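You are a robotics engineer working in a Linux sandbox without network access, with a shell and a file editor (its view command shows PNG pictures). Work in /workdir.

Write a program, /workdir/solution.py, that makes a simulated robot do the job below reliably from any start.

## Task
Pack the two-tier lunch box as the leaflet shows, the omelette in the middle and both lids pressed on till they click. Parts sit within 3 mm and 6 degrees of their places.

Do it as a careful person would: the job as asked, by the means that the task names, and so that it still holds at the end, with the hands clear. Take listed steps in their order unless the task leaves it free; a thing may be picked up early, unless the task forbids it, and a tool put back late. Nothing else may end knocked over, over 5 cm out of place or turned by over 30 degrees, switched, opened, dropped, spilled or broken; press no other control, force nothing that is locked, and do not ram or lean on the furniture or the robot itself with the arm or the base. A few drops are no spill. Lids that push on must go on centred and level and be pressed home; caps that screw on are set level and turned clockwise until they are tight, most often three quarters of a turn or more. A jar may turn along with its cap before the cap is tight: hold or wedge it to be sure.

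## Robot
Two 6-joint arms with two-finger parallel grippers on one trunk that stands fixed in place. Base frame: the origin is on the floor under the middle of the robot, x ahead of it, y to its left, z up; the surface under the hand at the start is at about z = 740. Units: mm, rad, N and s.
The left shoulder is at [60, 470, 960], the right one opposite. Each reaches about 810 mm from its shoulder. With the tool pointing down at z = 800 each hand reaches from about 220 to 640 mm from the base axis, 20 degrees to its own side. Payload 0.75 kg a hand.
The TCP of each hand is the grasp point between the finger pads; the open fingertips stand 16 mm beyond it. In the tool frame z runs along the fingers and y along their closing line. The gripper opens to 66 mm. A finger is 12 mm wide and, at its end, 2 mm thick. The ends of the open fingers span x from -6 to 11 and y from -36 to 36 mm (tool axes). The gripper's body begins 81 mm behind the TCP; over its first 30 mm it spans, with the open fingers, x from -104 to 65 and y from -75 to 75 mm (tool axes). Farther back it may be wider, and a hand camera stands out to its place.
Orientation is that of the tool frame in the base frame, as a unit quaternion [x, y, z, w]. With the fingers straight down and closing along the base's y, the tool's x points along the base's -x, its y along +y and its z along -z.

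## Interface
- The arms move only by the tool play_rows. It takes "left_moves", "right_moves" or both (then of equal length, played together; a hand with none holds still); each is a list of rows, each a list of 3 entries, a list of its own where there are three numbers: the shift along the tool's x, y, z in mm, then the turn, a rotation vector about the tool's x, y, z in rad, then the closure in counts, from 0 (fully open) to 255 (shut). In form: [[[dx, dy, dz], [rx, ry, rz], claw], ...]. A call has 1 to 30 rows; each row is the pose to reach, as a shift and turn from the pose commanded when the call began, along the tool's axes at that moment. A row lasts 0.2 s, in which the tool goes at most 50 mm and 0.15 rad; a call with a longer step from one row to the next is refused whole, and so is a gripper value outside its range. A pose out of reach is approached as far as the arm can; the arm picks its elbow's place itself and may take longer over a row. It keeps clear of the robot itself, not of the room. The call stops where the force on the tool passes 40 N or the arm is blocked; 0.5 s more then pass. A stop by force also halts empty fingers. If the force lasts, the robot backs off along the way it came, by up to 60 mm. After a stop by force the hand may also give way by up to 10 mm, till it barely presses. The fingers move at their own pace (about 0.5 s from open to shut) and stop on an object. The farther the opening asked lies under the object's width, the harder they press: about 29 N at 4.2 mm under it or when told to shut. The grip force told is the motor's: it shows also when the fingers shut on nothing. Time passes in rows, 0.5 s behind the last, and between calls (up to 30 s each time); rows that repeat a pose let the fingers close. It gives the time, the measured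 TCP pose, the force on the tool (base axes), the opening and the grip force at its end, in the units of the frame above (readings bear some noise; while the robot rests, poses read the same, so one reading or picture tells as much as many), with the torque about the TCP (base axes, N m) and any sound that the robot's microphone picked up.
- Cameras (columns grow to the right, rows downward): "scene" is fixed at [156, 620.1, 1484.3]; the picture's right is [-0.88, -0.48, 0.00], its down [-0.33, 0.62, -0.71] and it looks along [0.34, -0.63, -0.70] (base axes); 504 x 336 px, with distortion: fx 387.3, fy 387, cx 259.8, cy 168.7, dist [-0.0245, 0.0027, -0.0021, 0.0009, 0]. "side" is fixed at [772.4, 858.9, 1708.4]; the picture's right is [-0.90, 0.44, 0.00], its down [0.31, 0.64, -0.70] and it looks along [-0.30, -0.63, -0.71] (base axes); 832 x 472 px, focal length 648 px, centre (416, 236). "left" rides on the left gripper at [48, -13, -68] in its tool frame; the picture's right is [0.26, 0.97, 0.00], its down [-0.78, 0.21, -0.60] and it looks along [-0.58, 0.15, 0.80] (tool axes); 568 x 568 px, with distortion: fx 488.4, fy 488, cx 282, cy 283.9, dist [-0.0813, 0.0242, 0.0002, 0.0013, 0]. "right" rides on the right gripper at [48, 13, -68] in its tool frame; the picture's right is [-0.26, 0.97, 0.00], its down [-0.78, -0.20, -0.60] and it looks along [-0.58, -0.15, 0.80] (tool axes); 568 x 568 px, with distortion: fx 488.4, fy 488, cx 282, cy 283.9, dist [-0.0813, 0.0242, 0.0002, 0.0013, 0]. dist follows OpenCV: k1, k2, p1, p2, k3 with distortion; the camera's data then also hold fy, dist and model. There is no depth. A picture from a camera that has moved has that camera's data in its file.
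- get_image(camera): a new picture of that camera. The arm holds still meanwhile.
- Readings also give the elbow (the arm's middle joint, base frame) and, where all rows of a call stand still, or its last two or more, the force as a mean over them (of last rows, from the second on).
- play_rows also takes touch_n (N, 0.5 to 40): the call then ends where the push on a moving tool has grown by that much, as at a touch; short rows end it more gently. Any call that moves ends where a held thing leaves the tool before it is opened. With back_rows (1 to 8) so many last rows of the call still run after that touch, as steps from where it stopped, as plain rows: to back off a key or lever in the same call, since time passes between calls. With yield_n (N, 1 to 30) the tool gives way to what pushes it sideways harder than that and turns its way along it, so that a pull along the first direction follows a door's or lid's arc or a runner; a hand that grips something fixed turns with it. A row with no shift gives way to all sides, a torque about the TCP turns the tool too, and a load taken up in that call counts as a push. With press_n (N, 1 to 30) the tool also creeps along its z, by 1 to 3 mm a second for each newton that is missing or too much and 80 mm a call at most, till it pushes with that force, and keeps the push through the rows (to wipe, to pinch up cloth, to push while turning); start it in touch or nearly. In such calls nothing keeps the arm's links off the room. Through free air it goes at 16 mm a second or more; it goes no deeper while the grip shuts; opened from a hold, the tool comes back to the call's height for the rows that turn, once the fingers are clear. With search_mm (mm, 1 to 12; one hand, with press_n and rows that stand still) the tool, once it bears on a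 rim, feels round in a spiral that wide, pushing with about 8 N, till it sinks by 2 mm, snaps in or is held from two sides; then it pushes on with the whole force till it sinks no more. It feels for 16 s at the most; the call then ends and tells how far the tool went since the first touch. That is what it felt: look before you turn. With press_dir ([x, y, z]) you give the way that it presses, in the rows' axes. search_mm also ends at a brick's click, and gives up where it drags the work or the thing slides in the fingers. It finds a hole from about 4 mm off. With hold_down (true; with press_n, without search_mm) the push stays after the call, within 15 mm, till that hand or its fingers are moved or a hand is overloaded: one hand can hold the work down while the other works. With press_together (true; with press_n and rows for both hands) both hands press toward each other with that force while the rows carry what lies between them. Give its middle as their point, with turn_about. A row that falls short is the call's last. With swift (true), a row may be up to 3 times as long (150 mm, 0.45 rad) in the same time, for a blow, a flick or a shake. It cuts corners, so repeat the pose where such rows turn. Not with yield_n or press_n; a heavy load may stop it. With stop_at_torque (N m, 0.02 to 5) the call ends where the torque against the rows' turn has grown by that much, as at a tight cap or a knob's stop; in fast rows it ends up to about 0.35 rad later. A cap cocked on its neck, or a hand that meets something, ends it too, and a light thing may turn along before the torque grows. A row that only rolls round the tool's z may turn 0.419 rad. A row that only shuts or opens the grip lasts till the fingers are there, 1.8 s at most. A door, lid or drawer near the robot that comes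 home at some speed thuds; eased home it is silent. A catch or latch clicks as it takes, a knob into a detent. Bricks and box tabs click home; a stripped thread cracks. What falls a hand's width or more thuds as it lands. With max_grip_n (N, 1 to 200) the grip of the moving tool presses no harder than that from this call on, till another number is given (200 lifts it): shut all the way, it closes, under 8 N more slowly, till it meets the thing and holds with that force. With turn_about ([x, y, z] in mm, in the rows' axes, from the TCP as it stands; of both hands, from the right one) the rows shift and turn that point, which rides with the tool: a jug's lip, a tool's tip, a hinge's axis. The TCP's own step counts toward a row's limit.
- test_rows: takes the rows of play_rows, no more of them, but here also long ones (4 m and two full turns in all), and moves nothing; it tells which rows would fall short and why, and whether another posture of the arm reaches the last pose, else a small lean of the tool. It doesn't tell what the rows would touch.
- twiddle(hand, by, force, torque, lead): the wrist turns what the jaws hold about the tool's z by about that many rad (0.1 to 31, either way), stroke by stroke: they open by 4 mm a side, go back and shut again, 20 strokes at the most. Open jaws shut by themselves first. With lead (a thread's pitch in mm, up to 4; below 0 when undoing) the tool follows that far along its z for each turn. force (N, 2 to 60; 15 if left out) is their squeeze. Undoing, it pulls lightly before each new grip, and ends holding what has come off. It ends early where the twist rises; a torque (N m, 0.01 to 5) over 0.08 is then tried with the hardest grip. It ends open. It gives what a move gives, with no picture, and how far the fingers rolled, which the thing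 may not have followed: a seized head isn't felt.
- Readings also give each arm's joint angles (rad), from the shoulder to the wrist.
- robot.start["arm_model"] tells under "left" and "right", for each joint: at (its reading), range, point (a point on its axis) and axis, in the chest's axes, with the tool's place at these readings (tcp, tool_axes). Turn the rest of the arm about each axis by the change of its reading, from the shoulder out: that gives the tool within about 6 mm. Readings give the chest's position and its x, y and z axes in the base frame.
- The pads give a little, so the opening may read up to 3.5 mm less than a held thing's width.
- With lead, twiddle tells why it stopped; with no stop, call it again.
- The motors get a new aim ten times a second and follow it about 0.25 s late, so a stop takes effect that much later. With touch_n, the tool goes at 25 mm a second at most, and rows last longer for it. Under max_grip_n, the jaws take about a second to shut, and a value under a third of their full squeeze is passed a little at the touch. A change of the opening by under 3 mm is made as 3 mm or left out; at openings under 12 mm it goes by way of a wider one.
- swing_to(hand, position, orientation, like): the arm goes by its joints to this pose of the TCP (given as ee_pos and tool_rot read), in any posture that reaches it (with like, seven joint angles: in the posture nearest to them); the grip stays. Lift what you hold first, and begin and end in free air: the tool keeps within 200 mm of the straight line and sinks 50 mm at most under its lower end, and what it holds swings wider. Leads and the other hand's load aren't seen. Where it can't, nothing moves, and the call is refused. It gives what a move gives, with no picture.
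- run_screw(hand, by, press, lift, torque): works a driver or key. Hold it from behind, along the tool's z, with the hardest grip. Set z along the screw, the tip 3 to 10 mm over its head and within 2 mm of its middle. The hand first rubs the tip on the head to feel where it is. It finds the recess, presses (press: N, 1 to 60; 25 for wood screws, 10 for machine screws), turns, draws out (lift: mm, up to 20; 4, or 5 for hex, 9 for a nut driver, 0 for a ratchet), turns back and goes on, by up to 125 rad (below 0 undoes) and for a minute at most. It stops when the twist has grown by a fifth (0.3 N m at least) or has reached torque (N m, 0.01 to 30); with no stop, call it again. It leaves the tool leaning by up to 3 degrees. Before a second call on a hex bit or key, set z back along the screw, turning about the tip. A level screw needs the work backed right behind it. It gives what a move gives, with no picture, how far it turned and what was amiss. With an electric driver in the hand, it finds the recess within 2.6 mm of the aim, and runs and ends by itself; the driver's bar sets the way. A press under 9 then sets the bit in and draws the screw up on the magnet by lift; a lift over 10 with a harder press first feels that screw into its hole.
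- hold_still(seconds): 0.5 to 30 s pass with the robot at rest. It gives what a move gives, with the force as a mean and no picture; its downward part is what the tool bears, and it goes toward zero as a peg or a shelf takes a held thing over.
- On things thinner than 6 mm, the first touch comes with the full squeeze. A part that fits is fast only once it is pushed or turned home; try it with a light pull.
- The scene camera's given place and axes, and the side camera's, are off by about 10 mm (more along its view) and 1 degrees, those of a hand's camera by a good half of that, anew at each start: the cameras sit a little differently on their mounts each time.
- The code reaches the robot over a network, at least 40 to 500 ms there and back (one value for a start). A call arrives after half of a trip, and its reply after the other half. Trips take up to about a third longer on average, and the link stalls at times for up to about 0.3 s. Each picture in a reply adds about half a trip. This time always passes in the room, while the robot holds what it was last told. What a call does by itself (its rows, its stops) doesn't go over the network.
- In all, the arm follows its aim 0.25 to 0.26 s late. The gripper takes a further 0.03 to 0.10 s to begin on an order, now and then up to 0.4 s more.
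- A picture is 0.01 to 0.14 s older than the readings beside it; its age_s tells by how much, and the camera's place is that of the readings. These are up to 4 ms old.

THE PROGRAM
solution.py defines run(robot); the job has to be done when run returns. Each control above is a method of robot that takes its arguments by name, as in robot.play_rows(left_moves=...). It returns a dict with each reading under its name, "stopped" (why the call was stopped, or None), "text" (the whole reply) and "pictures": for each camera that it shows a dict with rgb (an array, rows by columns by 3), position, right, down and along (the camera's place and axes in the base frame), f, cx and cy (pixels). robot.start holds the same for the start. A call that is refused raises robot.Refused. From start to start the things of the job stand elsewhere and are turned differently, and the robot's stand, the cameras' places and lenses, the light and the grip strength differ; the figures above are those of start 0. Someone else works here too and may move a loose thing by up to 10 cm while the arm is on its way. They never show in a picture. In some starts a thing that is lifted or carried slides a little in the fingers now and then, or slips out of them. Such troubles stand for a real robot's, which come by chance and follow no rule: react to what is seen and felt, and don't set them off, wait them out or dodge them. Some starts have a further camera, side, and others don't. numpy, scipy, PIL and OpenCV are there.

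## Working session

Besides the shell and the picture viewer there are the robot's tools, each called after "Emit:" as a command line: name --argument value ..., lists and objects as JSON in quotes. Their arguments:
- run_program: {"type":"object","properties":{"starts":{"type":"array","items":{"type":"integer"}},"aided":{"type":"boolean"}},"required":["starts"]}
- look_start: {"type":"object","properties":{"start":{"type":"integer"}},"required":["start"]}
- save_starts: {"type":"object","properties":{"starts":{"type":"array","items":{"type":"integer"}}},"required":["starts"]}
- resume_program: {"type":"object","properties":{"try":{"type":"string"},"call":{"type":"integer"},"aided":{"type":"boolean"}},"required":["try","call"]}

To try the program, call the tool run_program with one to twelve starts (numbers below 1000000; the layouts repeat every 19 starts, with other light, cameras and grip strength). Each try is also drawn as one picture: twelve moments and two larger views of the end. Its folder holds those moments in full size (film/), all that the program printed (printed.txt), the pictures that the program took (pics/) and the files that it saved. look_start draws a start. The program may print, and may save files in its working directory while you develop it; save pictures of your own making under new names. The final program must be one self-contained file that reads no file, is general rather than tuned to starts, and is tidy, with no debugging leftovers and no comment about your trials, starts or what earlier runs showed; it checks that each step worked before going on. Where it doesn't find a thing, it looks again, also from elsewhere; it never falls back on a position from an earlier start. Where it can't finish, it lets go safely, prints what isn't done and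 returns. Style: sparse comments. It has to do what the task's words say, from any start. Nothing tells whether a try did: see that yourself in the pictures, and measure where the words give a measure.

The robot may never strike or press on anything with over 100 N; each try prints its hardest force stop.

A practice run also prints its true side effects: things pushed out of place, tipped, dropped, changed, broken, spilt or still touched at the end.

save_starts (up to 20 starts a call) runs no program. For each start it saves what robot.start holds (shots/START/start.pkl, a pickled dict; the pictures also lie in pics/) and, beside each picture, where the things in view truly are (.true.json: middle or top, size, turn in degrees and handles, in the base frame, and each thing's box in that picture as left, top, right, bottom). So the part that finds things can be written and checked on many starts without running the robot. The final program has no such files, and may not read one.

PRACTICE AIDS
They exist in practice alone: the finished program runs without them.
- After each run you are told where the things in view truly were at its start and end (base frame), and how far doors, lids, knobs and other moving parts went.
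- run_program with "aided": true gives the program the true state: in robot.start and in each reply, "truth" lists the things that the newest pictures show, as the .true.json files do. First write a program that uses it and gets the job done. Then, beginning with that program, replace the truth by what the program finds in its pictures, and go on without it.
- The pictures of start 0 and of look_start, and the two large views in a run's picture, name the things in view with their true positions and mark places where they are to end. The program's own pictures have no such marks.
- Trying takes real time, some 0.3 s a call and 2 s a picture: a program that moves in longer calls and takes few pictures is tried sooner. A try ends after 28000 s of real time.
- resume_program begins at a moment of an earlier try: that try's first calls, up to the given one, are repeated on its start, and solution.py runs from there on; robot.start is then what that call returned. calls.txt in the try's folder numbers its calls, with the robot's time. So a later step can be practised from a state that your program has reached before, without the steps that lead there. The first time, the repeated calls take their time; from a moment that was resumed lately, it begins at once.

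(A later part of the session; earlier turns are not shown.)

View /workdir/v/a.png

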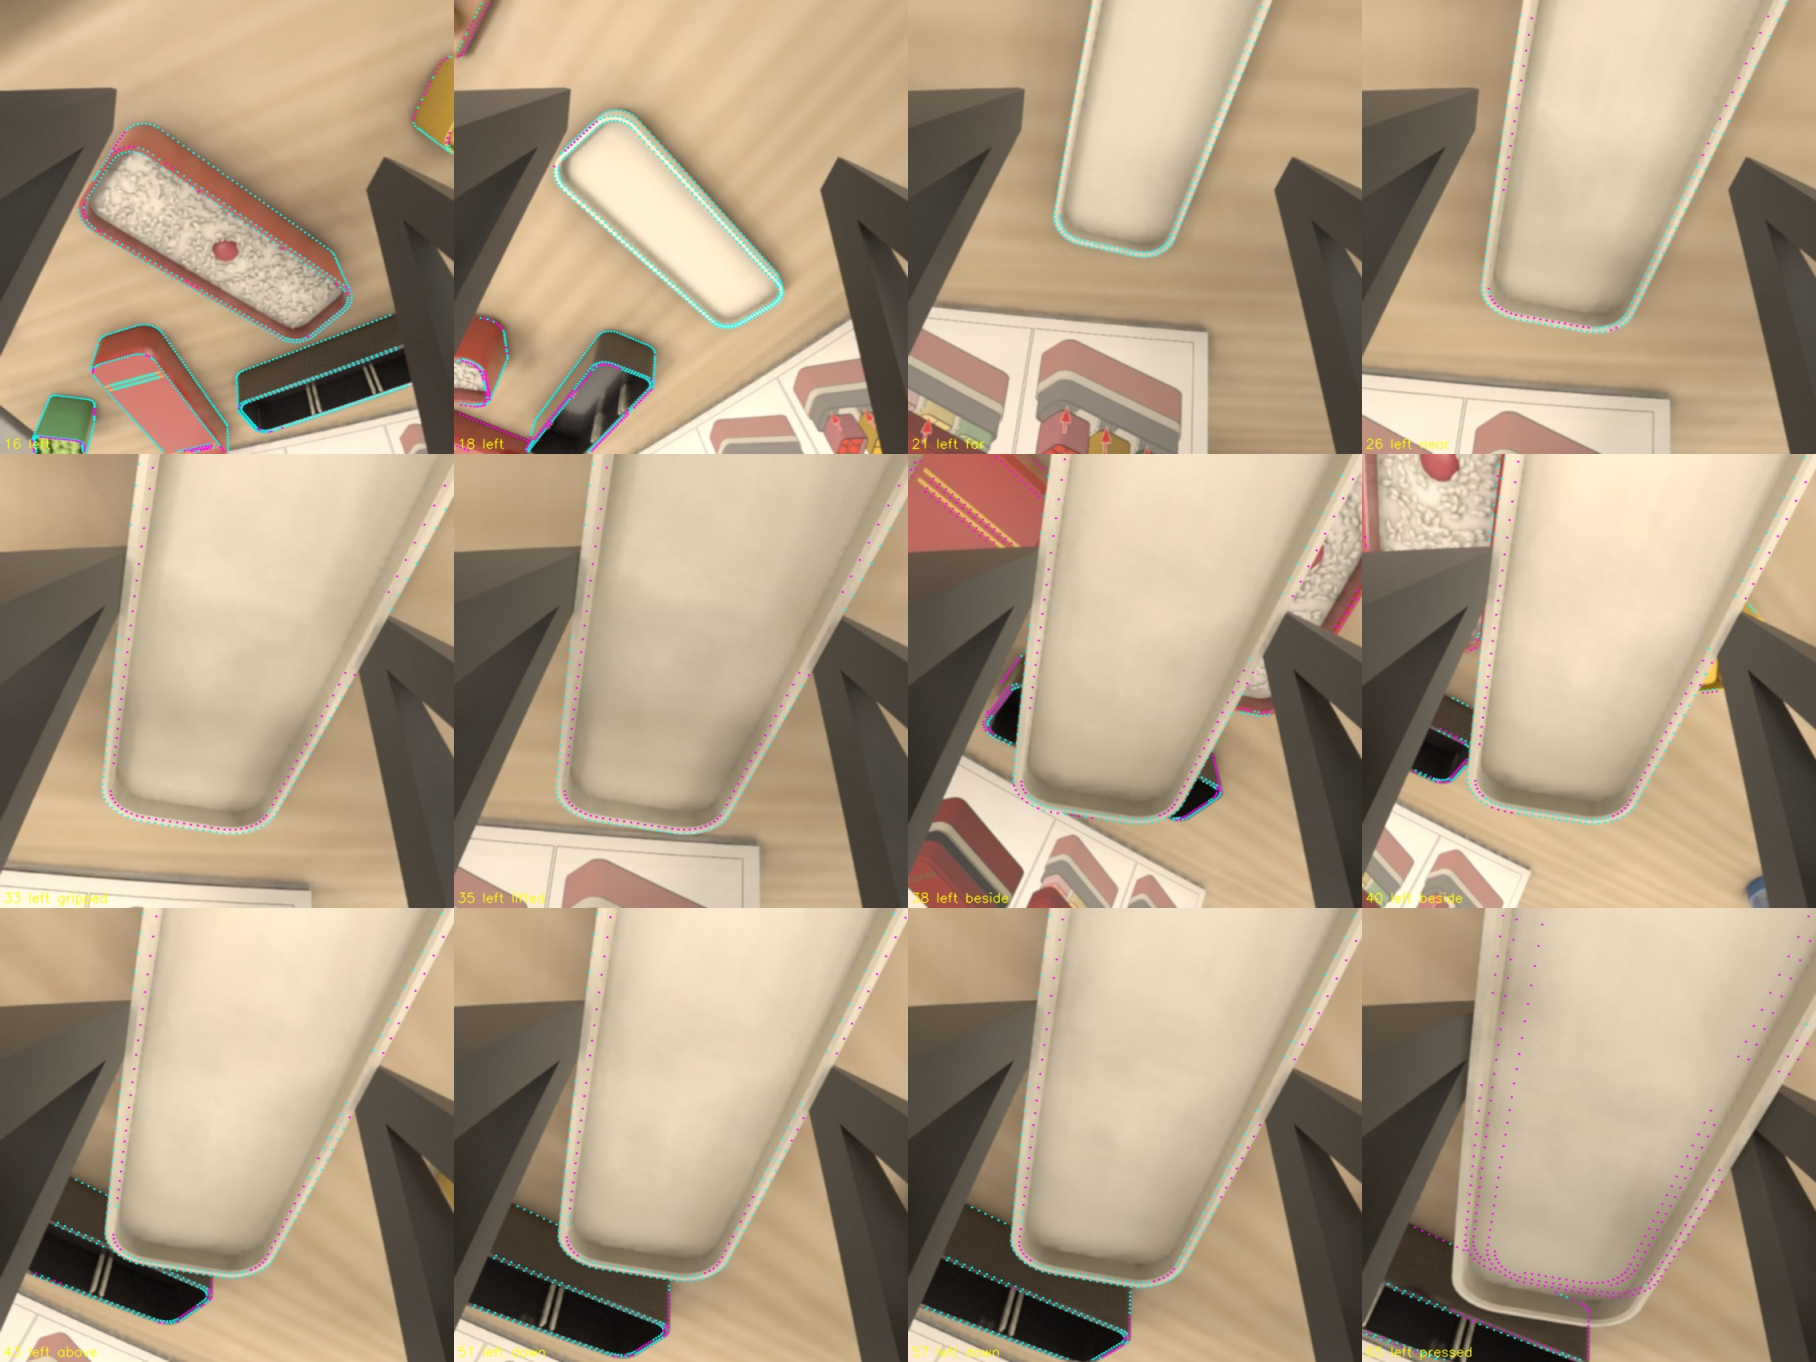

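```bash
cd /workdir && ls -la . src runs && cat mk.sh && cat src/kin.py src/vis.py
```

```text
.:
total 112172
drwxr-xr-x 10 agent agent      4096 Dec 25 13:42 .
drwxr-xr-x 22 root  root       4096 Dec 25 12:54 ..
drwxr-xr-x  2 agent agent      4096 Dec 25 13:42 __pycache__
-rw-r--r--  1 agent agent       536 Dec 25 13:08 an1.py
-rw-r--r--  1 agent agent       650 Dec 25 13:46 an2.py
-rw-r--r--  1 agent agent      6534 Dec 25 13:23 bundle.py
-rw-r--r--  1 agent agent     92184 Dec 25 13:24 camfit.pkl
-rw-r--r--  1 agent agent      1335 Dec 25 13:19 camfit.py
-rw-r--r--  1 agent agent     15135 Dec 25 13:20 camfit.txt
-rw-r--r--  1 agent agent     92150 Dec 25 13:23 camfit0.pkl
-rw-r--r--  1 agent agent       337 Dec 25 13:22 crop.py
-rw-r--r--  1 agent agent      1334 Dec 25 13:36 dev.py
-rw-r--r--  1 agent agent      1291 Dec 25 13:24 dims.pkl
-rw-r--r--  1 agent agent 114477188 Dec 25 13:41 ekf.pkl
-rw-r--r--  1 agent agent       653 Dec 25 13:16 ff3.py
-rw-r--r--  1 agent agent      3456 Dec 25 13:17 finger.pkl
-rw-r--r--  1 agent agent      1584 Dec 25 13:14 fingerfit.py
-rw-r--r--  1 agent agent      2784 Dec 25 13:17 fingerfit2.py
-rw-r--r--  1 agent agent      2474 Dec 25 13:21 kinfit.py
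-rw-r--r--  1 agent agent       547 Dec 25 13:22 kinfit2.py
-rw-r--r--  1 agent agent      1866 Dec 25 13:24 kinfit3.py
-rw-r--r--  1 agent agent      1571 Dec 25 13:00 layouts.py
-rw-r--r--  1 agent agent       143 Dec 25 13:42 mk.sh
-rw-r--r--  1 agent agent       736 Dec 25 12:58 mont.py
drwxr-xr-x  3 agent agent      4096 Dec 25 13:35 old
-rw-r--r--  1 agent agent      1001 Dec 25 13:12 ov0.py
drwxr-xr-x  2 agent agent      4096 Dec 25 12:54 pics
drwxr-xr-x 12 agent agent      4096 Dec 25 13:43 runs
drwxr-xr-x 21 agent agent      4096 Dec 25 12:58 shots
-rw-r--r--  1 agent agent     36598 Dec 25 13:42 solution.py
drwxr-xr-x  2 agent agent      4096 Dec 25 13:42 src
drwxr-xr-x  3 agent agent      4096 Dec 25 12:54 start0
-rw-r--r--  1 agent agent       509 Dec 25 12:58 summ.py
-rw-r--r--  1 agent agent       392 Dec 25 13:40 t_cnt.py
-rw-r--r--  1 agent agent      1778 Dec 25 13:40 t_ekf.py
-rw-r--r--  1 agent agent       367 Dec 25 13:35 t_mount.py
-rw-r--r--  1 agent agent      1559 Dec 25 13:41 t_ribs.py
-rw-r--r--  1 agent agent       324 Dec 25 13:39 t_show.py
drwxr-xr-x  2 agent agent      4096 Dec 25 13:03 v

runs:
total 48
drwxr-xr-x 12 agent agent 4096 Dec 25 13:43 .
drwxr-xr-x 10 agent agent 4096 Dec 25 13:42 ..
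drwxr-xr-x  3 agent agent 4096 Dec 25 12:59 002_start1
drwxr-xr-x  4 agent agent 4096 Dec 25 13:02 003_start1
drwxr-xr-x  4 agent agent 4096 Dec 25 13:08 004_start3
drwxr-xr-x  4 agent agent 4096 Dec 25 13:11 005_start1
drwxr-xr-x  4 agent agent 4096 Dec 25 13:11 005_start12
drwxr-xr-x  4 agent agent 4096 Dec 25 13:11 005_start14
drwxr-xr-x  4 agent agent 4096 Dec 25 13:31 006_start14
drwxr-xr-x  4 agent agent 4096 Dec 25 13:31 006_start3
drwxr-xr-x  4 agent agent 4096 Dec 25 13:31 006_start7
drwxr-xr-x  4 agent agent 4096 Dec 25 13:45 007_start14

src:
total 76
drwxr-xr-x  2 agent agent  4096 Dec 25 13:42 .
drwxr-xr-x 10 agent agent  4096 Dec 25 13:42 ..
-rw-r--r--  1 agent agent  6423 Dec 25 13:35 arm.py
-rw-r--r--  1 agent agent  3352 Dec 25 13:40 belief.py
-rw-r--r--  1 agent agent  2041 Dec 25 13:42 dbg.py
-rw-r--r--  1 agent agent  1927 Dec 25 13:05 exp1.py
-rw-r--r--  1 agent agent  1557 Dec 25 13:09 exp2.py
-rw-r--r--  1 agent agent   571 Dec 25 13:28 exp3.py
-rw-r--r--  1 agent agent  4426 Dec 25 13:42 exp4.py
-rw-r--r--  1 agent agent  1331 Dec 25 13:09 exph.py
-rw-r--r--  1 agent agent  2382 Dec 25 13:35 kin.py
-rw-r--r--  1 agent agent  3496 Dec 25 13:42 parts.py
-rw-r--r--  1 agent agent 12852 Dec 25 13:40 vis.py
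-rw-r--r--  1 agent agent  1626 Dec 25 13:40 world.py
cd /workdir; cat src/kin.py src/vis.py src/parts.py src/belief.py src/arm.py src/world.py "$@" > solution.py; python -m py_compile solution.py
import itertools
from collections import namedtuple

import numpy as np
import cv2
from scipy.spatial.transform import Rotation as Rot

SIGN = {"left": -1.0, "right": 1.0}
FLANGE = np.array([[0.0, 0, 1], [0, 1, 0], [-1, 0, 0]])
UPPER, CRANK, FORE, HAND = np.hypot(300.0, 60.0), np.arctan2(60.0, 300.0), 300.0, 199.75


def rx(a):
    c, s = np.cos(a), np.sin(a)
    return np.array([[1, 0, 0], [0, c, -s], [0, s, c]])


def ry(a):
    c, s = np.cos(a), np.sin(a)
    return np.array([[c, 0, s], [0, 1, 0], [-s, 0, c]])


def rz(a):
    c, s = np.cos(a), np.sin(a)
    return np.array([[c, -s, 0], [s, c, 0], [0, 0, 1]])


def pose(p=(0, 0, 0), R=None):
    T = np.eye(4)
    T[:3, 3] = p
    if R is not None:
        T[:3, :3] = R
    return T


def inv(T):
    return pose(-T[:3, :3].T @ T[:3, 3], T[:3, :3].T)


def rotvec(R):
    return Rot.from_matrix(R).as_rotvec()


def rotmat(w):
    return Rot.from_rotvec(w).as_matrix()


def twist(d):
    return pose(d[:3], rotmat(d[3:]))


def untwist(T):
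    return np.r_[T[:3, 3], rotvec(T[:3, :3])]


def unit(v):
    return v / np.linalg.norm(v, axis=-1, keepdims=True)


def apply(T, P):
    return P @ T[:3, :3].T + T[:3, 3]


def spread(*values):
    """Three lengths in mm and three angles in degrees, as mm and radians."""
    return np.r_[values[:3], np.radians(values[3:])]


def fk(h, q):
    s = SIGN[h]
    R = rz(s * q[0]) @ ry(q[1])
    p = np.array([60.0, -470 * s, 960]) + R @ [60, 0, 300]
    R = R @ ry(q[2] - np.pi / 2)
    p = p + R[:, 0] * FORE
    R = R @ rx(s * q[3]) @ ry(q[4]) @ rx(s * q[5])
    return pose(p + R[:, 0] * HAND, R @ FLANGE)


def ik(h, T):
    s = SIGN[h]
    w = T[:3, 3] - HAND * T[:3, 2] - [60.0, -470 * s, 960]
    r, d = np.hypot(w[0], w[1]), np.linalg.norm(w)
    c = (d * d - UPPER ** 2 - FORE ** 2) / (2 * UPPER * FORE)
    if abs(c) > 1:
        return None
    bend, az = np.arccos(c), np.arctan2(w[1], w[0])
    rise = np.arctan2(w[2], r) + np.arctan2(FORE * np.sin(bend), UPPER + FORE * c)
    q1, q2 = np.pi / 2 - CRANK - rise, bend + CRANK
    M = (rz(az) @ ry(q1 + q2 - np.pi / 2)).T @ T[:3, :3] @ FLANGE.T
    return np.array([s * az, q1, q2, s * np.arctan2(M[1, 0], -M[2, 0]), np.arccos(np.clip(M[0, 0], -1, 1)),
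                     s * np.arctan2(M[0, 1], M[0, 2])])


def down(yaw, pitch=0.0, roll=0.0):
    return rz(yaw) @ ry(-pitch) @ rx(roll) @ np.diag([-1.0, 1, -1])


TABLE = 740.0
RED, GREEN, YELLOW = np.array([1.0, -1, 0]), np.array([-1.5, 1.5, 0]), np.array([0.6, 0.4, -1])
LIGHT, WHITE, NONE = np.ones(3) / 3, np.array([-0.6, 0, 1.4]), np.zeros(3)
UP = np.array([0.0, 0, 1])


def lookup(img, uv):
    flat = uv.reshape(-1, 2).astype(np.float32)
    n = len(flat)
    grid = np.zeros((n // 1024 + 1, 1024, 2), np.float32)
    grid.reshape(-1, 2)[:n] = flat
    out = cv2.remap(img, grid, None, cv2.INTER_LINEAR, borderMode=cv2.BORDER_REPLICATE)
    return out.reshape((-1,) + img.shape[2:])[:n].reshape(uv.shape[:-1] + img.shape[2:])


def ring(length, width, radius, step=2.5):
    """Points and outward normals round a rounded rectangle."""
    P, N = [], []
    half = np.array([length, width]) / 2 - radius
    for k, s in enumerate([(1, 1), (-1, 1), (-1, -1), (1, -1)]):
        n = max(2, int(round(radius * np.pi / 2 / step)))
        for a in (k + (np.arange(n) + 0.5) / n) * np.pi / 2:
            N.append([np.cos(a), np.sin(a)])
            P.append(half * s + radius * np.array(N[-1]))
        a, span = (k + 1) * np.pi / 2, 2 * half[k % 2]
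        n = max(1, int(round(span / (step * (1.5 if span > 100 else 1)))))
        for t in (np.arange(n) + 0.5) / n:
            N.append([np.cos(a), np.sin(a)])
            P.append(half * s + radius * np.array(N[-1]) + t * span * np.array([-np.sin(a), np.cos(a)]))
    return np.pad(P, ((0, 0), (0, 1))), np.pad(N, ((0, 0), (0, 1)))


def prism(length, width, radius, z0, z1, centre=(0, 0, 0)):
    """Half spaces (n, d) of a rounded box."""
    a = np.arange(16) * np.pi / 8
    N = np.stack([np.cos(a), np.sin(a), 0 * a], 1)
    d = np.abs(N[:, :2]) @ (np.array([length, width]) / 2 - radius) + radius + N @ centre
    return np.vstack([np.c_[N, d], [[0, 0, 1, z1], [0, 0, -1, -z0]]])


def blocked(solid, eye, P, margin):
    """Whether the sight lines from eye to P pass through a convex solid."""
    room = solid[:, 3] + margin - solid[:, :3] @ eye
    rate = (P - eye) @ solid[:, :3].T
    t = room / np.where(np.abs(rate) < 1e-9, 1e-9, rate)
    return np.where(rate < 0, t, 0).max(1) < np.minimum(np.where(rate >= 0, t, 1).min(1), 1)


class Shape:
    """Edge samples: place, tangent, the two faces' normals, and the colour step at an outline and at a crease."""

    def __init__(self):
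        self.E, self.solids, self.hollow = np.zeros((0, 6, 3)), [], None

    def add(self, P, tangent, n1, n2, outline, crease):
        self.E = np.concatenate([self.E, np.stack(np.broadcast_arrays(P, tangent, n1, n2, outline, crease), 1)])

    def line(self, a, b, n1, n2, outline, crease, step=1.5):
        a, b, n1, n2 = np.array([a, b, n1, n2], float)
        n = max(1, int(np.linalg.norm(b - a) / step))
        self.add(a + (np.arange(n)[:, None] + 0.5) / n * (b - a), unit(b - a), unit(n1), unit(n2), outline, crease)

    def loft(self, dims, profile, last):
        """Rings of (inset, height, outline, crease), from the foot up; the wall lies between the first two."""
        P, N = ring(*dims)
        runs = np.diff([p[:2] for p in profile], axis=0)
        faces = [(0, -1)] + list(unit(runs[:, ::-1])) + [last]
        for k, (inset, z, outline, crease) in enumerate(profile):
            n1, n2 = (f[0] * N + f[1] * UP for f in sorted(faces[k:k + 2], key=lambda f: -f[1]))
            self.add(P - inset * N + z * UP, np.cross(UP, N), n1, n2, outline, crease)
        (inset, z0, outline, _), z1 = profile[0], profile[1][1]
        half = np.array([dims[0] / 2 - dims[2], dims[1] / 2 - dims[2], 0])
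        for a in (np.arange(48) + 0.5) * np.pi / 24:
            n, face = rz(a)[:, 0], [faces[1][0], 0, faces[1][1]]
            corner = np.sign(n) * half + dims[2] * n
            self.line(corner - inset * n + (z0 + 1) * UP, corner + (z1 - 1) * UP, rz(a - np.pi / 48) @ face,
                      rz(a + np.pi / 48) @ face, outline, NONE, 2.5)
        self.solids.append(prism(dims[0] - 2 * inset, dims[1] - 2 * inset, dims[2] - inset, z0, z1))
        return self

    def hides(self, eye, P, margin):
        hidden = np.zeros(len(P), bool)
        for solid in self.solids:
            hidden |= blocked(solid, eye, P, margin)
        if self.hollow is not None and eye[2] > self.hollow[-2, 3]:
            top, walls = self.hollow[-2, 3], self.hollow[:-2]
            mouth = P + (eye - P) * ((top - P[:, 2]) / np.maximum(eye[2] - P[:, 2], 1e-6))[:, None]
            inside = [(Q @ walls[:, :3].T < walls[:, 3] - gap).all(1) for Q, gap in ((P, -1), (mouth, 0.5))]
            hidden &= ~(inside[0] & inside[1] & (P[:, 2] > -self.hollow[-1, 3])) & (P[:, 2] < top + 0.6)
        return hidden


class Shot:
    def __init__(self, pic):
        self.rgb = cv2.GaussianBlur(np.asarray(pic["rgb"], np.float32), (0, 0), 0.7)
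        u, _, vt = np.linalg.svd(np.array([pic["right"], pic["down"], pic["along"]], float).T)
        self.given = pose(pic["position"], u @ vt)
        self.f = np.array([pic["f"], pic.get("fy") or pic["f"]])
        self.c = np.array([pic["cx"], pic["cy"]], float)
        self.dist = np.zeros(5)
        if pic.get("dist") is not None:
            self.dist[:len(pic["dist"])] = pic["dist"][:5]
        self.free = np.zeros(self.rgb.shape[:2], np.float32)
        self.free[3:-3, 3:-3] = 1
        self.slope = None

    def project(self, X):
        z = np.maximum(X[..., 2], 1.0)
        x, y = np.clip(X[..., 0] / z, -1.5, 1.5), np.clip(X[..., 1] / z, -1.5, 1.5)
        k1, k2, p1, p2, k3 = self.dist
        r2 = x * x + y * y
        k = 1 + r2 * (k1 + r2 * (k2 + r2 * k3))
        return np.stack([x * k + 2 * p1 * x * y + p2 * (r2 + 2 * x * x),
                         y * k + 2 * p2 * x * y + p1 * (r2 + 2 * y * y)], -1) * self.f + self.c

    def sees(self, uv):
        return lookup(self.free, uv) > 0.99


Edges = namedtuple("Edges", "uv normal colour rows")
Match = namedtuple("Match", "shift cov score count")


def trace(shot, T, shape, others=()):
    """The visible edge samples of a shape at T in the camera's frame, with their pixel motion per twist of the shape."""
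    eye = inv(T)[:3, 3]
    E = shape.E
    ray = unit(E[:, 0] - eye)
    f1, f2 = -(ray * E[:, 2]).sum(1), -(ray * E[:, 3]).sum(1)
    outline = (f1 > 0) != (f2 > 0)
    colour = np.where(outline[:, None], E[:, 4], E[:, 5])
    X = apply(T, E[:, 0])
    uv = shot.project(X)
    i = np.flatnonzero((outline | (np.minimum(f1, f2) > 0.08)) & colour.any(1) & (X[:, 2] > 15) & shot.sees(uv)
                       & (np.abs((ray * E[:, 1]).sum(1)) < 0.97))
    i = i[~shape.hides(eye, E[i, 0], -0.5)]
    for back, other in others:
        i = i[~other.hides(back[:3, 3], apply(back, X[i]), 0.8)]
    E, X, uv = E[i], X[i], uv[i]
    m = unit(np.cross(ray[i], E[:, 1]))
    m *= np.sign((m * np.where(outline[i, None], E[:, 3] + E[:, 2], E[:, 3] - E[:, 2])).sum(1))[:, None]
    normal = unit(shot.project(X + E[:, 1] @ T[:3, :3].T * 0.1) - uv + 1e-12)[:, ::-1] * [1, -1]
    gain = ((shot.project(X + m @ T[:3, :3].T * 0.1) - uv) * normal).sum(1)[:, None] * 10
    g = m * np.abs(gain)
    return Edges(uv, normal * np.sign(gain), colour[i], np.c_[g, np.cross(E[:, 0], g)])


def strength(drop):
    drop = np.maximum(drop, 0) ** 2
    return drop / (drop + 0.035 ** 2)


def steps(shot, edges, reach, count=3):
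    """Offsets and strengths of the clearest colour steps along each normal."""
    uv, normal, colour, _ = edges
    d = np.arange(-reach - 1.5, reach + 2, 1.0)
    at = uv[:, None] + d[:, None] * normal[:, None]
    side = normal[:, None, ::-1] * [1.2, -1.2]
    rgb = (lookup(shot.rgb, at) + lookup(shot.rgb, at + side) + lookup(shot.rgb, at - side)) / 3
    level = (np.log(rgb + 10) * colour[:, None]).sum(2)
    drop = level[:, :-1] - level[:, 1:]
    a, b, c = drop[:, :-2], drop[:, 1:-1], drop[:, 2:]
    power = np.where((b >= a) & (b > c), b, 0) * shot.sees((at[:, 1:-2] + at[:, 2:-1]) / 2)
    k = np.argsort(-power, 1)[:, :count]
    rows = np.arange(len(uv))[:, None]
    # The step is placed on plain pixel values, where blur doesn't pull it to the dark side.
    axis = rgb[rows, np.minimum(k + 4, len(d) - 1)] - rgb[rows, np.maximum(k - 1, 0)]
    slope = (np.diff(rgb, axis=1)[rows[..., None], np.clip(k[..., None] + np.arange(-1, 4), 0, len(d) - 2)]
             * axis[:, :, None]).sum(3)
    j = 1 + slope[..., 1:4].argmax(2)[..., None]
    a, b, c = (np.take_along_axis(slope, j + o, 2)[..., 0] for o in (-1, 0, 1))
    shift = np.clip((a - c) / np.minimum(2 * (a - 2 * b + c), -1e-6), -0.6, 0.6)
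    return k - reach + j[..., 0] - 2 + shift, strength(power[rows, k])


def fit(shot, T, cov, shape, others, shift, widths=(5, 3, 1.8, 1.1, 0.8)):
    """Pulls a shape from T and a first twist onto the picture's edges, with a narrowing window."""
    info = np.linalg.inv(cov)
    for width in widths:
        at = T @ twist(shift)
        edges = trace(shot, at, shape, others)
        if len(edges.uv) < 8:
            return Match(np.zeros(6), cov, 0.0, 0)
        D, S = steps(shot, edges, int(2.5 * width + 1.5))
        J, step = edges.rows @ np.kron(np.diag([1, 0]), rotmat(-shift[3:])) + edges.rows * [0, 0, 0, 1, 1, 1], np.zeros(6)
        for _ in range(6):
            like = S * np.exp(-0.5 * ((D - (J @ step)[:, None]) / width) ** 2)
            w = like / (like.sum(1, keepdims=True) + 0.15) / (6 * width ** 2)
            H = (J * w.sum(1)[:, None]).T @ J + info
            step = np.linalg.solve(H, J.T @ (w * D).sum(1) - info @ shift)
        shift = shift + step
    support = (S * np.exp(-0.5 * ((D - (J @ step)[:, None]) / 1.2) ** 2)).max(1)
    return Match(shift, np.linalg.inv(H), support.mean(), len(support))


def sweep(shot, edges, shifts):
    """Scores picture shifts of a shape's edges."""
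    if shot.slope is None:
        level = cv2.GaussianBlur(np.log(shot.rgb + 10), (0, 0), 2.0)
        shot.slope = np.concatenate([cv2.Sobel(level, -1, 1, 0), cv2.Sobel(level, -1, 0, 1)], 2) * shot.free[..., None] / -6
    k = np.linspace(0, len(edges.uv) - 1, min(120, len(edges.uv))).astype(int)
    at = np.rint(edges.uv[k, None] + shifts).astype(int)
    slope = shot.slope[at[..., 1].clip(0, shot.rgb.shape[0] - 1), at[..., 0].clip(0, shot.rgb.shape[1] - 1)]
    across, along = ((slope @ (n[:, :, None] * edges.colour[k, None]).reshape(-1, 6, 1).astype(np.float32))[..., 0]
                     for n in (edges.normal[k], edges.normal[k, ::-1] * [1, -1]))
    return strength(across - np.abs(along)).mean(0)


def search(shot, T, cov, shape, others=(), keep=4):
    """The best fit within the spread cov about T: picture shifts and the two next largest motions are tried out."""
    edges, info, root = trace(shot, T, shape, others), np.linalg.inv(cov), np.linalg.cholesky(cov)
    n = len(edges.uv)
    if n < 12:
        return Match(np.zeros(6), cov, 0.0, 0)
    motion = edges.rows @ root
    slide = np.linalg.solve(edges.normal.T @ edges.normal + 0.02 * n * np.eye(2), edges.normal.T @ motion)
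    _, size, modes = np.linalg.svd((motion - edges.normal @ slide) / np.sqrt(n), full_matrices=False)
    counts = np.minimum(size[:2] * 2.5 / 3, [6, 2]).astype(int)
    grids = [np.arange(-c, c + 1) * 2.5 / (c + 0.5) for c in counts]
    reach = int(min(np.linalg.norm(slide, 2), 40))
    shifts = 3.0 * np.stack(np.mgrid[-reach:reach + 1, -reach:reach + 1], -1).reshape(-1, 2)
    cost = (shifts @ np.linalg.inv(slide @ slide.T + 4 * np.eye(2)) * shifts).sum(1)
    shifts, cost, trials = shifts[cost < 12], cost[cost < 12], []
    for a, b in itertools.product(*grids):
        z = a * modes[0] + b * modes[1]
        guess = root @ (z - np.linalg.pinv(slide) @ slide @ z) if reach else root @ z
        edges = trace(shot, T @ twist(guess), shape, others)
        if len(edges.uv) < 12:
            continue
        scores, J = sweep(shot, edges, shifts) - 0.002 * (cost + a * a + b * b), edges.rows
        for _ in range(2):
            k = scores.argmax()
            trials.append((scores[k], guess + np.linalg.solve(J.T @ J / 50 + info, J.T @ (edges.normal @ shifts[k]) / 50)))
            scores = np.where(np.linalg.norm(shifts - shifts[k], axis=1) > 8, scores, -1)
    starts = [np.zeros(6)] + [guess for score, guess in sorted(trials, key=lambda t: -t[0])[:keep] if score > 0 and reach > 1]
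    merit = lambda m: m.score * m.count / (m.count + 20) - 0.003 * (m.shift @ info @ m.shift)
    best = max((fit(shot, T, cov, shape, others, guess) for guess in starts), key=merit)
    # A rim's two edges are easily mixed up, so neighbouring fits get their chance.
    _, size, modes = np.linalg.svd(motion / np.sqrt(n), full_matrices=False)
    for k, sign in itertools.product(np.flatnonzero(size > 0.8)[:4], (1, -1)):
        if 0.3 < best.score < 0.78:
            nudge = root @ modes[k] * sign * min(4 / size[k], 3)
            best = max(best, fit(shot, T, cov, shape, others, best.shift + nudge, (2.5, 1.5, 1.1, 0.8)), key=merit)
    return best
```

```bash
cd /workdir && cat src/parts.py src/belief.py src/arm.py src/world.py
```

```text
BOX, TIER, CUP = (172.0, 58.0, 15.4), (165.9, 51.9, 12.5), (44.0, 44.0, 8.0)
CUPS = ("bean", "omelette", "tomato")
SIZE = {"rice": (172, 58, 42), "inner": (172, 58, 18), "upper": (166, 52, 32), "lid": (172, 58, 28),
        "divider": (3, 45, 41), "rack": (74, 68, 22), **{cup: (44, 44, 42) for cup in CUPS}}
PLUG, SLOT, POCKET, RACK_FLOOR = 6.0, 26.85, 21.0, 10.0
TIP = np.array([3.0, 0, 16.0])


def tub(dims, height, wall, foot, floor, colour, inner):
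    s = Shape().loft(dims, [(*foot, colour, NONE), (0, height, colour, LIGHT * 0.7), (wall, height, inner, LIGHT * 0.7)], (-1, 0))
    s.hollow = prism(dims[0] - 2 * wall, dims[1] - 2 * wall, dims[2] - wall, floor, height)
    return s


def top_lid():
    s = Shape().loft(BOX, [(0, 0, RED, NONE), (0, 24, RED, NONE), (2.4, 28, RED, LIGHT)], (0, 1))
    s.solids.append(prism(167.2, 53.2, 13, 24, 28))
    for (x, side), end in itertools.product(((52.15, -1), (54.0, 1), (57.2, -1), (59.05, 1)), (1, -1)):
        s.line([end * x, -21, 28], [end * x, 21, 28], UP, UP + [0.02 * side * end, 0, 0], NONE, [0, 1.2, -0.6], 3)
    return s


def divider():
    s = Shape()
    V = np.array([[0, 22.5, 4], [0, 22.5, 37], [0, 18.6, 41], [0, -18.6, 41], [0, -22.5, 37], [0, -22.5, 4]])
    normals = np.cross(unit(np.diff(V, axis=0)), [1, 0, 0])
    for k, (a, b, n) in enumerate(zip(V, V[1:], normals)):
        for face in np.array([[1, 0, 0], [-1, 0, 0]]):
            s.line(a + 1.46 * face, b + 1.46 * face, n, face, WHITE, LIGHT * (n[2] > 0.5), 1.3)
        if k:
            s.line(a - [1.1, 0, 0], a + [1.1, 0, 0], *sorted(normals[k - 1:k + 1], key=lambda v: -v[2]), WHITE, LIGHT, 0.7)
    s.solids.append(np.vstack([np.c_[normals, (normals * V[:-1]).sum(1)], [[1, 0, 0, 1.5], [-1, 0, 0, 1.5], [0, 0, -1, 0]]]))
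    return s


def rack():
    brown = RED + YELLOW * 0.5
    s = Shape().loft((73.6, 67.6, 2.4), [(0, 0.9, brown, NONE), (0, 9.2, brown, LIGHT)], (0, 1))
    s.solids += [prism(14, 56, 5, RACK_FLOOR, 22, (x, 0, 0)) for x in (-POCKET, POCKET)]
    return s


def finger_outline(opening, side):
    """Corners of a finger's outline in the tool frame: outer edge, tip, inner edge."""
    V = np.array([[20.9, 29.3, -47], [7.9, 2.4, 16], [7.9, 0, 16], [-1.9, 0, 16], [-24.9, 6.4, -48.5]])
    return (V + [0, opening / 2, 0]) * [1, side, 1]


def fingers(opening):
    s = Shape()
    for side in (1, -1):
        V = finger_outline(opening, side)
        s.line(V[1], V[1] * 0.5 + V[0] * 0.5, [1, 0, 0.4], [0, side, 0.4], -LIGHT, NONE, 0.7)
        s.line(V[2], V[3], UP, [0, -side, 0], -LIGHT, NONE, 0.4)
        s.line(V[3], V[3] * 0.35 + V[4] * 0.65, [-1, 0, 0.3], [0, -side, 0], -LIGHT, NONE, 0.9)
    return s


def hide_fingers(shot, mount, opening):
    covered = np.zeros(shot.free.shape, np.uint8)
    for side in (1, -1):
        V = apply(inv(mount), finger_outline(opening, side))
        uv = shot.project(np.vstack([np.linspace(a, b, 12) for a, b in zip(V, V[1:])]))
        cv2.fillPoly(covered, [np.rint(np.vstack([uv, [shot.c[0] + side * 900, 1100]])).astype(np.int32)], 1)
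    shot.free[cv2.dilate(covered, np.ones((9, 9), np.uint8)) > 0] = 0


SHAPES = {"rice": tub(BOX, 42, 2.5, (0, 2.6), 34, RED, RED), "inner": tub(BOX, 18, 2.6, (0.1, PLUG), 9, WHITE, LIGHT),
          "upper": tub(TIER, 31.8, 2.55, (0, 1.4), 3, -LIGHT, LIGHT), "lid": top_lid(), "divider": divider(), "rack": rack(),
          **{cup: tub(CUP, 42, 1.5, (0.85, 1.8), 40, colour, LIGHT) for cup, colour in zip(CUPS, (GREEN, YELLOW, RED))}}


MODEL_NOISE = np.diag(spread(0.08, 0.08, 0.1, 0.08, 0.05, 0.05) ** 2)
ARM_ERRORS = np.r_[np.radians([1, 1, 1, 2.5, 2.5, 2.5]), spread(5, 5, 2, 0.6, 0.6, 0.1), spread(1, 1, 1.2, 0.4, 0.4, 0.4)]
ARM_PLAY = spread(0.35, 0.35, 0.4, 0.1, 0.1, 0.08)


def planar(mm, degrees):
    return spread(mm, mm, 0.03, 0.02, 0.02, degrees)


class Belief:
    """A Kalman filter over the arms' hidden errors and the things' poses."""

    def __init__(self):
        self.x, self.P = np.zeros(0), np.zeros((0, 0))

    def grow(self, sigma):
        n = len(sigma)
        self.x, self.P = np.pad(self.x, (0, n)), np.pad(self.P, (0, n))
        index = np.arange(len(self.x) - n, len(self.x))
        self.loosen(index, sigma)
        return index

    def loosen(self, index, sigma, keep=1.0):
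        self.x[index] *= keep
        self.P[index] *= keep
        self.P[:, index] *= keep
        self.P[index, index] += np.square(sigma)

    def predict(self, arm, body):
        """A thing's pose in a hand camera's frame, and its change with the state."""
        T, D = inv(arm.camera(self.x)) @ body.at(self.x), np.zeros((6, len(self.x)))
        for k in set(arm.chain()) | set(body.chain()):
            x = self.x.copy()
            x[k] += 1e-5
            D[:, k] = untwist(inv(T) @ inv(arm.camera(x)) @ body.at(x)) * 1e5
        return T, D

    def update(self, arm, body, T, D, wide, match, sure):
        """Takes in a match that was fitted under the spread wide. A sure surprise means that the thing has moved."""
        data = np.linalg.inv(match.cov) - np.linalg.inv(wide)
        pull = np.linalg.solve(match.cov, match.shift)
        for slack in (None, body.slack):
            if slack is not None:
                self.loosen(body.index, slack)
            cov = D @ self.P @ D.T + MODEL_NOISE
            post = np.linalg.inv(np.linalg.inv(cov) + data)
            shift = post @ pull
            if pull @ (match.shift - shift) < 25:
                break
            if not sure:
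                return False
        gain = self.P @ D.T @ np.linalg.inv(cov)
        self.x += gain @ shift
        explained = shift - MODEL_NOISE @ np.linalg.solve(cov, shift)
        self.x += gain @ (explained - untwist(inv(T) @ inv(arm.camera(self.x)) @ body.at(self.x)))
        self.P -= gain @ (cov - post) @ gain.T
        self.P = (self.P + self.P.T) / 2
        return True


class Body:
    """A thing whose pose is told from its parent: the room (None), another thing or the hand that holds it."""

    def __init__(self, belief, kind):
        self.belief, self.kind, self.shape, self.size = belief, kind, SHAPES[kind], np.array(SIZE[kind], float)
        self.index = belief.grow(np.ones(6))
        self.parent, self.base, self.pivot, self.slack = None, None, np.eye(4), None

    def put(self, parent, base, sigma, slack, pivot=(0, 0, 0)):
        self.parent, self.base, self.slack, self.pivot = parent, base, slack, pose(pivot)
        self.belief.loosen(self.index, sigma, 0.0)

    def local(self, x=None):
        return self.base @ self.pivot @ twist((self.belief.x if x is None else x)[self.index]) @ inv(self.pivot)

    def at(self, x=None):
        return self.local(x) if self.parent is None else self.parent.at(x) @ self.local(x)

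    def chain(self):
        return list(self.index) + (self.parent.chain() if self.parent else [])


FRICTION = np.array([5.0, 13, 7, 2.5, 1, 4.5]) * 1e-3
LEARNING = np.array([0.4, 0.5, 0.35, 0.4, 0.3, 0.4])
LOW, HIGH = np.array([-3.0, -1.75, 0.12, -1.3, 0.25, -2.95]), np.array([3.0, 1.19, 2.7, 1.3, 2.1, 2.95])


def claw_for(opening):
    return float(np.interp(opening, [0, 13.9, 25.1, 45, 66], [255, 200, 160, 80, 0]))


class Arm:
    def __init__(self, robot, belief, side):
        self.robot, self.belief, self.side, self.claw = robot, belief, side, 0.0
        self.index, self.play = belief.grow(ARM_ERRORS), belief.grow(ARM_PLAY)
        self.shoulder = np.array([60.0, -470 * SIGN[side], 960])
        self.read(robot.start)
        self.command, self.bias, self.last_seen = self.reading, np.array([0, 10, -7, 0, 5, 0]) * 1e-3, self.reading
        self.given_mount = inv(self.reading) @ Shot(robot.start["pictures"][side]).given
        self.mount = self.given_mount

    def read(self, reply):
        get = lambda key: np.array(reply[f"{self.side}_{key}"], float)
        self.reading = pose(get("ee_pos"), Rot.from_quat(get("tool_rot")).as_matrix())
        self.q, self.opening, self.force = np.delete(get("joint angles"), 2), float(get("grip_width")), get("contact_force")
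        self.rest = inv(fk(self.side, self.q)) @ self.reading

    def chain(self):
        return list(self.index) + list(self.play)

    def frames(self, x):
        """The hidden errors: joint offsets, and misplacements before and after the arm."""
        x = self.belief.x if x is None else x
        e = x[self.index]
        return e[:6], pose(self.shoulder) @ twist(e[6:12]) @ pose(-self.shoulder), twist(e[12:] + x[self.play])

    def at(self, x=None):
        offsets, before, after = self.frames(x)
        return before @ fk(self.side, self.q + offsets) @ self.rest @ after

    def camera(self, x=None):
        return self.at(x) @ self.mount

    def joints(self, T):
        """The joint readings at which the hand truly is at T, or None."""
        offsets, before, after = self.frames(None)
        q = ik(self.side, inv(before) @ T @ inv(after))
        return None if q is None else q - offsets

    def reaches(self, T, bend=0.0):
        q = self.joints(T)
        return q is not None and bool((q > LOW).all() and (q < HIGH).all()) and q[2] > CRANK + bend

    def send(self, targets, claws=None, **options):
        """Plays poses given as they would read, in as many calls as it takes."""
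        claws = claws or [self.claw] * len(targets)
        for k in range(0, len(targets), 30):
            steps = [untwist(inv(self.command) @ T) for T in targets[k:k + 30]]
            rows = [[d[:3].tolist(), d[3:].tolist(), c] for d, c in zip(steps, claws[k:])]
            reply = self.robot.play_rows(**{self.side + "_moves": rows}, **options)
            self.read(reply)
            self.command, self.claw = targets[k + len(rows) - 1], rows[-1][2]
            if reply["stopped"]:
                break
        return reply

    def follow(self, path, pace, **options):
        """Runs through joint readings at pace mm a row, leading each joint by its friction."""
        rows, q, last = [], self.q, self.command
        for goal in path:
            lead = FRICTION * np.clip((goal - q) / 0.0015, -1, 1) - self.bias
            a, b = fk(self.side, q), fk(self.side, goal)
            d = untwist(inv(a) @ b)
            n = int(max(np.linalg.norm(d[:3]) / pace, np.abs(goal - q).max() / 0.1, np.linalg.norm(d[3:]) / 0.1)) + 1
            for k in range(0 if pace < 10 else 1, n + 1):
                T = fk(self.side, q + (goal - q) * k / n + lead)
                d = untwist(inv(last) @ T)
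                m = int(max(np.linalg.norm(d[:3]) / 48, np.linalg.norm(d[3:]) / 0.14)) + 1
                rows += [last @ twist(d * (j + 1) / m) for j in range(m)]
                last = T
            q = goal
        reply = self.send(rows + [last], **options)
        if reply["stopped"] or options:
            self.command = fk(self.side, self.q + lead)
        else:
            miss = ik(self.side, self.reading)
            miss = (self.q if miss is None else miss) - q
            if np.abs(miss).max() > 0.06:
                self.command = fk(self.side, self.q + lead)
            elif pace < 10:
                self.bias += LEARNING * np.clip(miss, -0.015, 0.015)
        return reply

    def line(self, T, pace=20.0, **options):
        """Moves the hand straight to T."""
        here = self.at()
        d = untwist(inv(here) @ T)
        n = int(np.linalg.norm(d[:3]) / 20) + 1
        path = [self.joints(here @ twist(d * (k + 1) / n)) for k in range(n)]
        if path[-1] is None:
            raise Trouble("a pose is out of reach")
        return self.follow([q for q in path if q is not None], pace, **options)

    def settle(self, T, points=(TIP,), sideways=0.7, height=1.5, tries=8):
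        """Corrects until the given points of the hand's frame are near their places at T."""
        for k in range(tries + 1):
            miss = apply(self.at(), np.array(points)) - apply(T, np.array(points))
            slack = 1 + 0.1 * k
            if np.linalg.norm(miss[:, :2], axis=1).max() < sideways * slack and np.abs(miss[:, 2]).max() < height * slack:
                return True
            if k < tries:
                self.line(T, 6.0)
        return False

    def grip(self, opening, **options):
        return self.send([self.command] * 2, [claw_for(opening)] * 2, **options)

    def shoot(self):
        shot = Shot(self.robot.get_image(camera=self.side)["pictures"][self.side])
        self.reading = shot.given @ inv(self.given_mount)
        self.rest = inv(fk(self.side, self.q)) @ self.reading
        d = untwist(inv(self.last_seen) @ self.reading)
        keep = 0.9 * np.exp(-np.linalg.norm(d[:3]) / 200 - np.linalg.norm(d[3:]))
        self.belief.loosen(self.play, ARM_PLAY * np.sqrt(1 - keep ** 2), keep)
        self.last_seen = self.reading
        return shot

    def find_mount(self, shot):
        """Finds where the camera truly sits from the fingers in its picture."""
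        turn = np.eye(6)
        turn[:3, 3:] = np.cross(np.eye(3), self.given_mount[:3, 3])
        cov = turn @ np.diag(spread(6, 6, 6, 0.5, 0.5, 0.5) ** 2) @ turn.T
        match = search(shot, inv(self.given_mount), cov, fingers(self.opening), keep=6)
        if match.score > 0.6:
            self.mount = inv(inv(self.given_mount) @ twist(match.shift))
        return match.score


class Trouble(Exception):
    pass


class World:
    def __init__(self, robot):
        self.robot, self.belief, self.things = robot, Belief(), {}
        self.arms = {side: Arm(robot, self.belief, side) for side in SIGN}

    def add(self, name, T, mm, degrees):
        if name not in self.things:
            self.things[name] = Body(self.belief, name.rstrip("12"))
        self.things[name].put(None, T, planar(mm, degrees), planar(2, 2))

    def shoot(self, arm):
        shot = arm.shoot()
        hide_fingers(shot, arm.mount, arm.opening)
        return shot

    def blockers(self, arm, body):
        camera = arm.camera()
        reach = np.linalg.norm(body.at()[:3, 3] - camera[:3, 3]) + 180
        views = [(inv(b.at()) @ camera, b.shape) for b in self.things.values() if b is not body]
        return [(back, shape) for back, shape in views if np.linalg.norm(back[:3, 3]) < reach]

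    def observe(self, arm, shot, body, wanted=False):
        """Fits one thing in a picture and, if it is well seen, takes that in. None: too little of it is in view."""
        T, D = self.belief.predict(arm, body)
        others, own = self.blockers(arm, body), D[:, body.index]
        if len(trace(shot, T, body.shape, others).uv) < (40 if wanted else 70 + 0.6 * body.size.max()):
            return None
        wide = D @ self.belief.P @ D.T + MODEL_NOISE + (own * body.slack ** 2) @ own.T
        match = search(shot, T, wide, body.shape, others)
        if match.score > (0.5 if wanted else 0.62):
            self.belief.update(arm, body, T, D, wide, match, wanted or match.score > 0.75)
        return match.score
```

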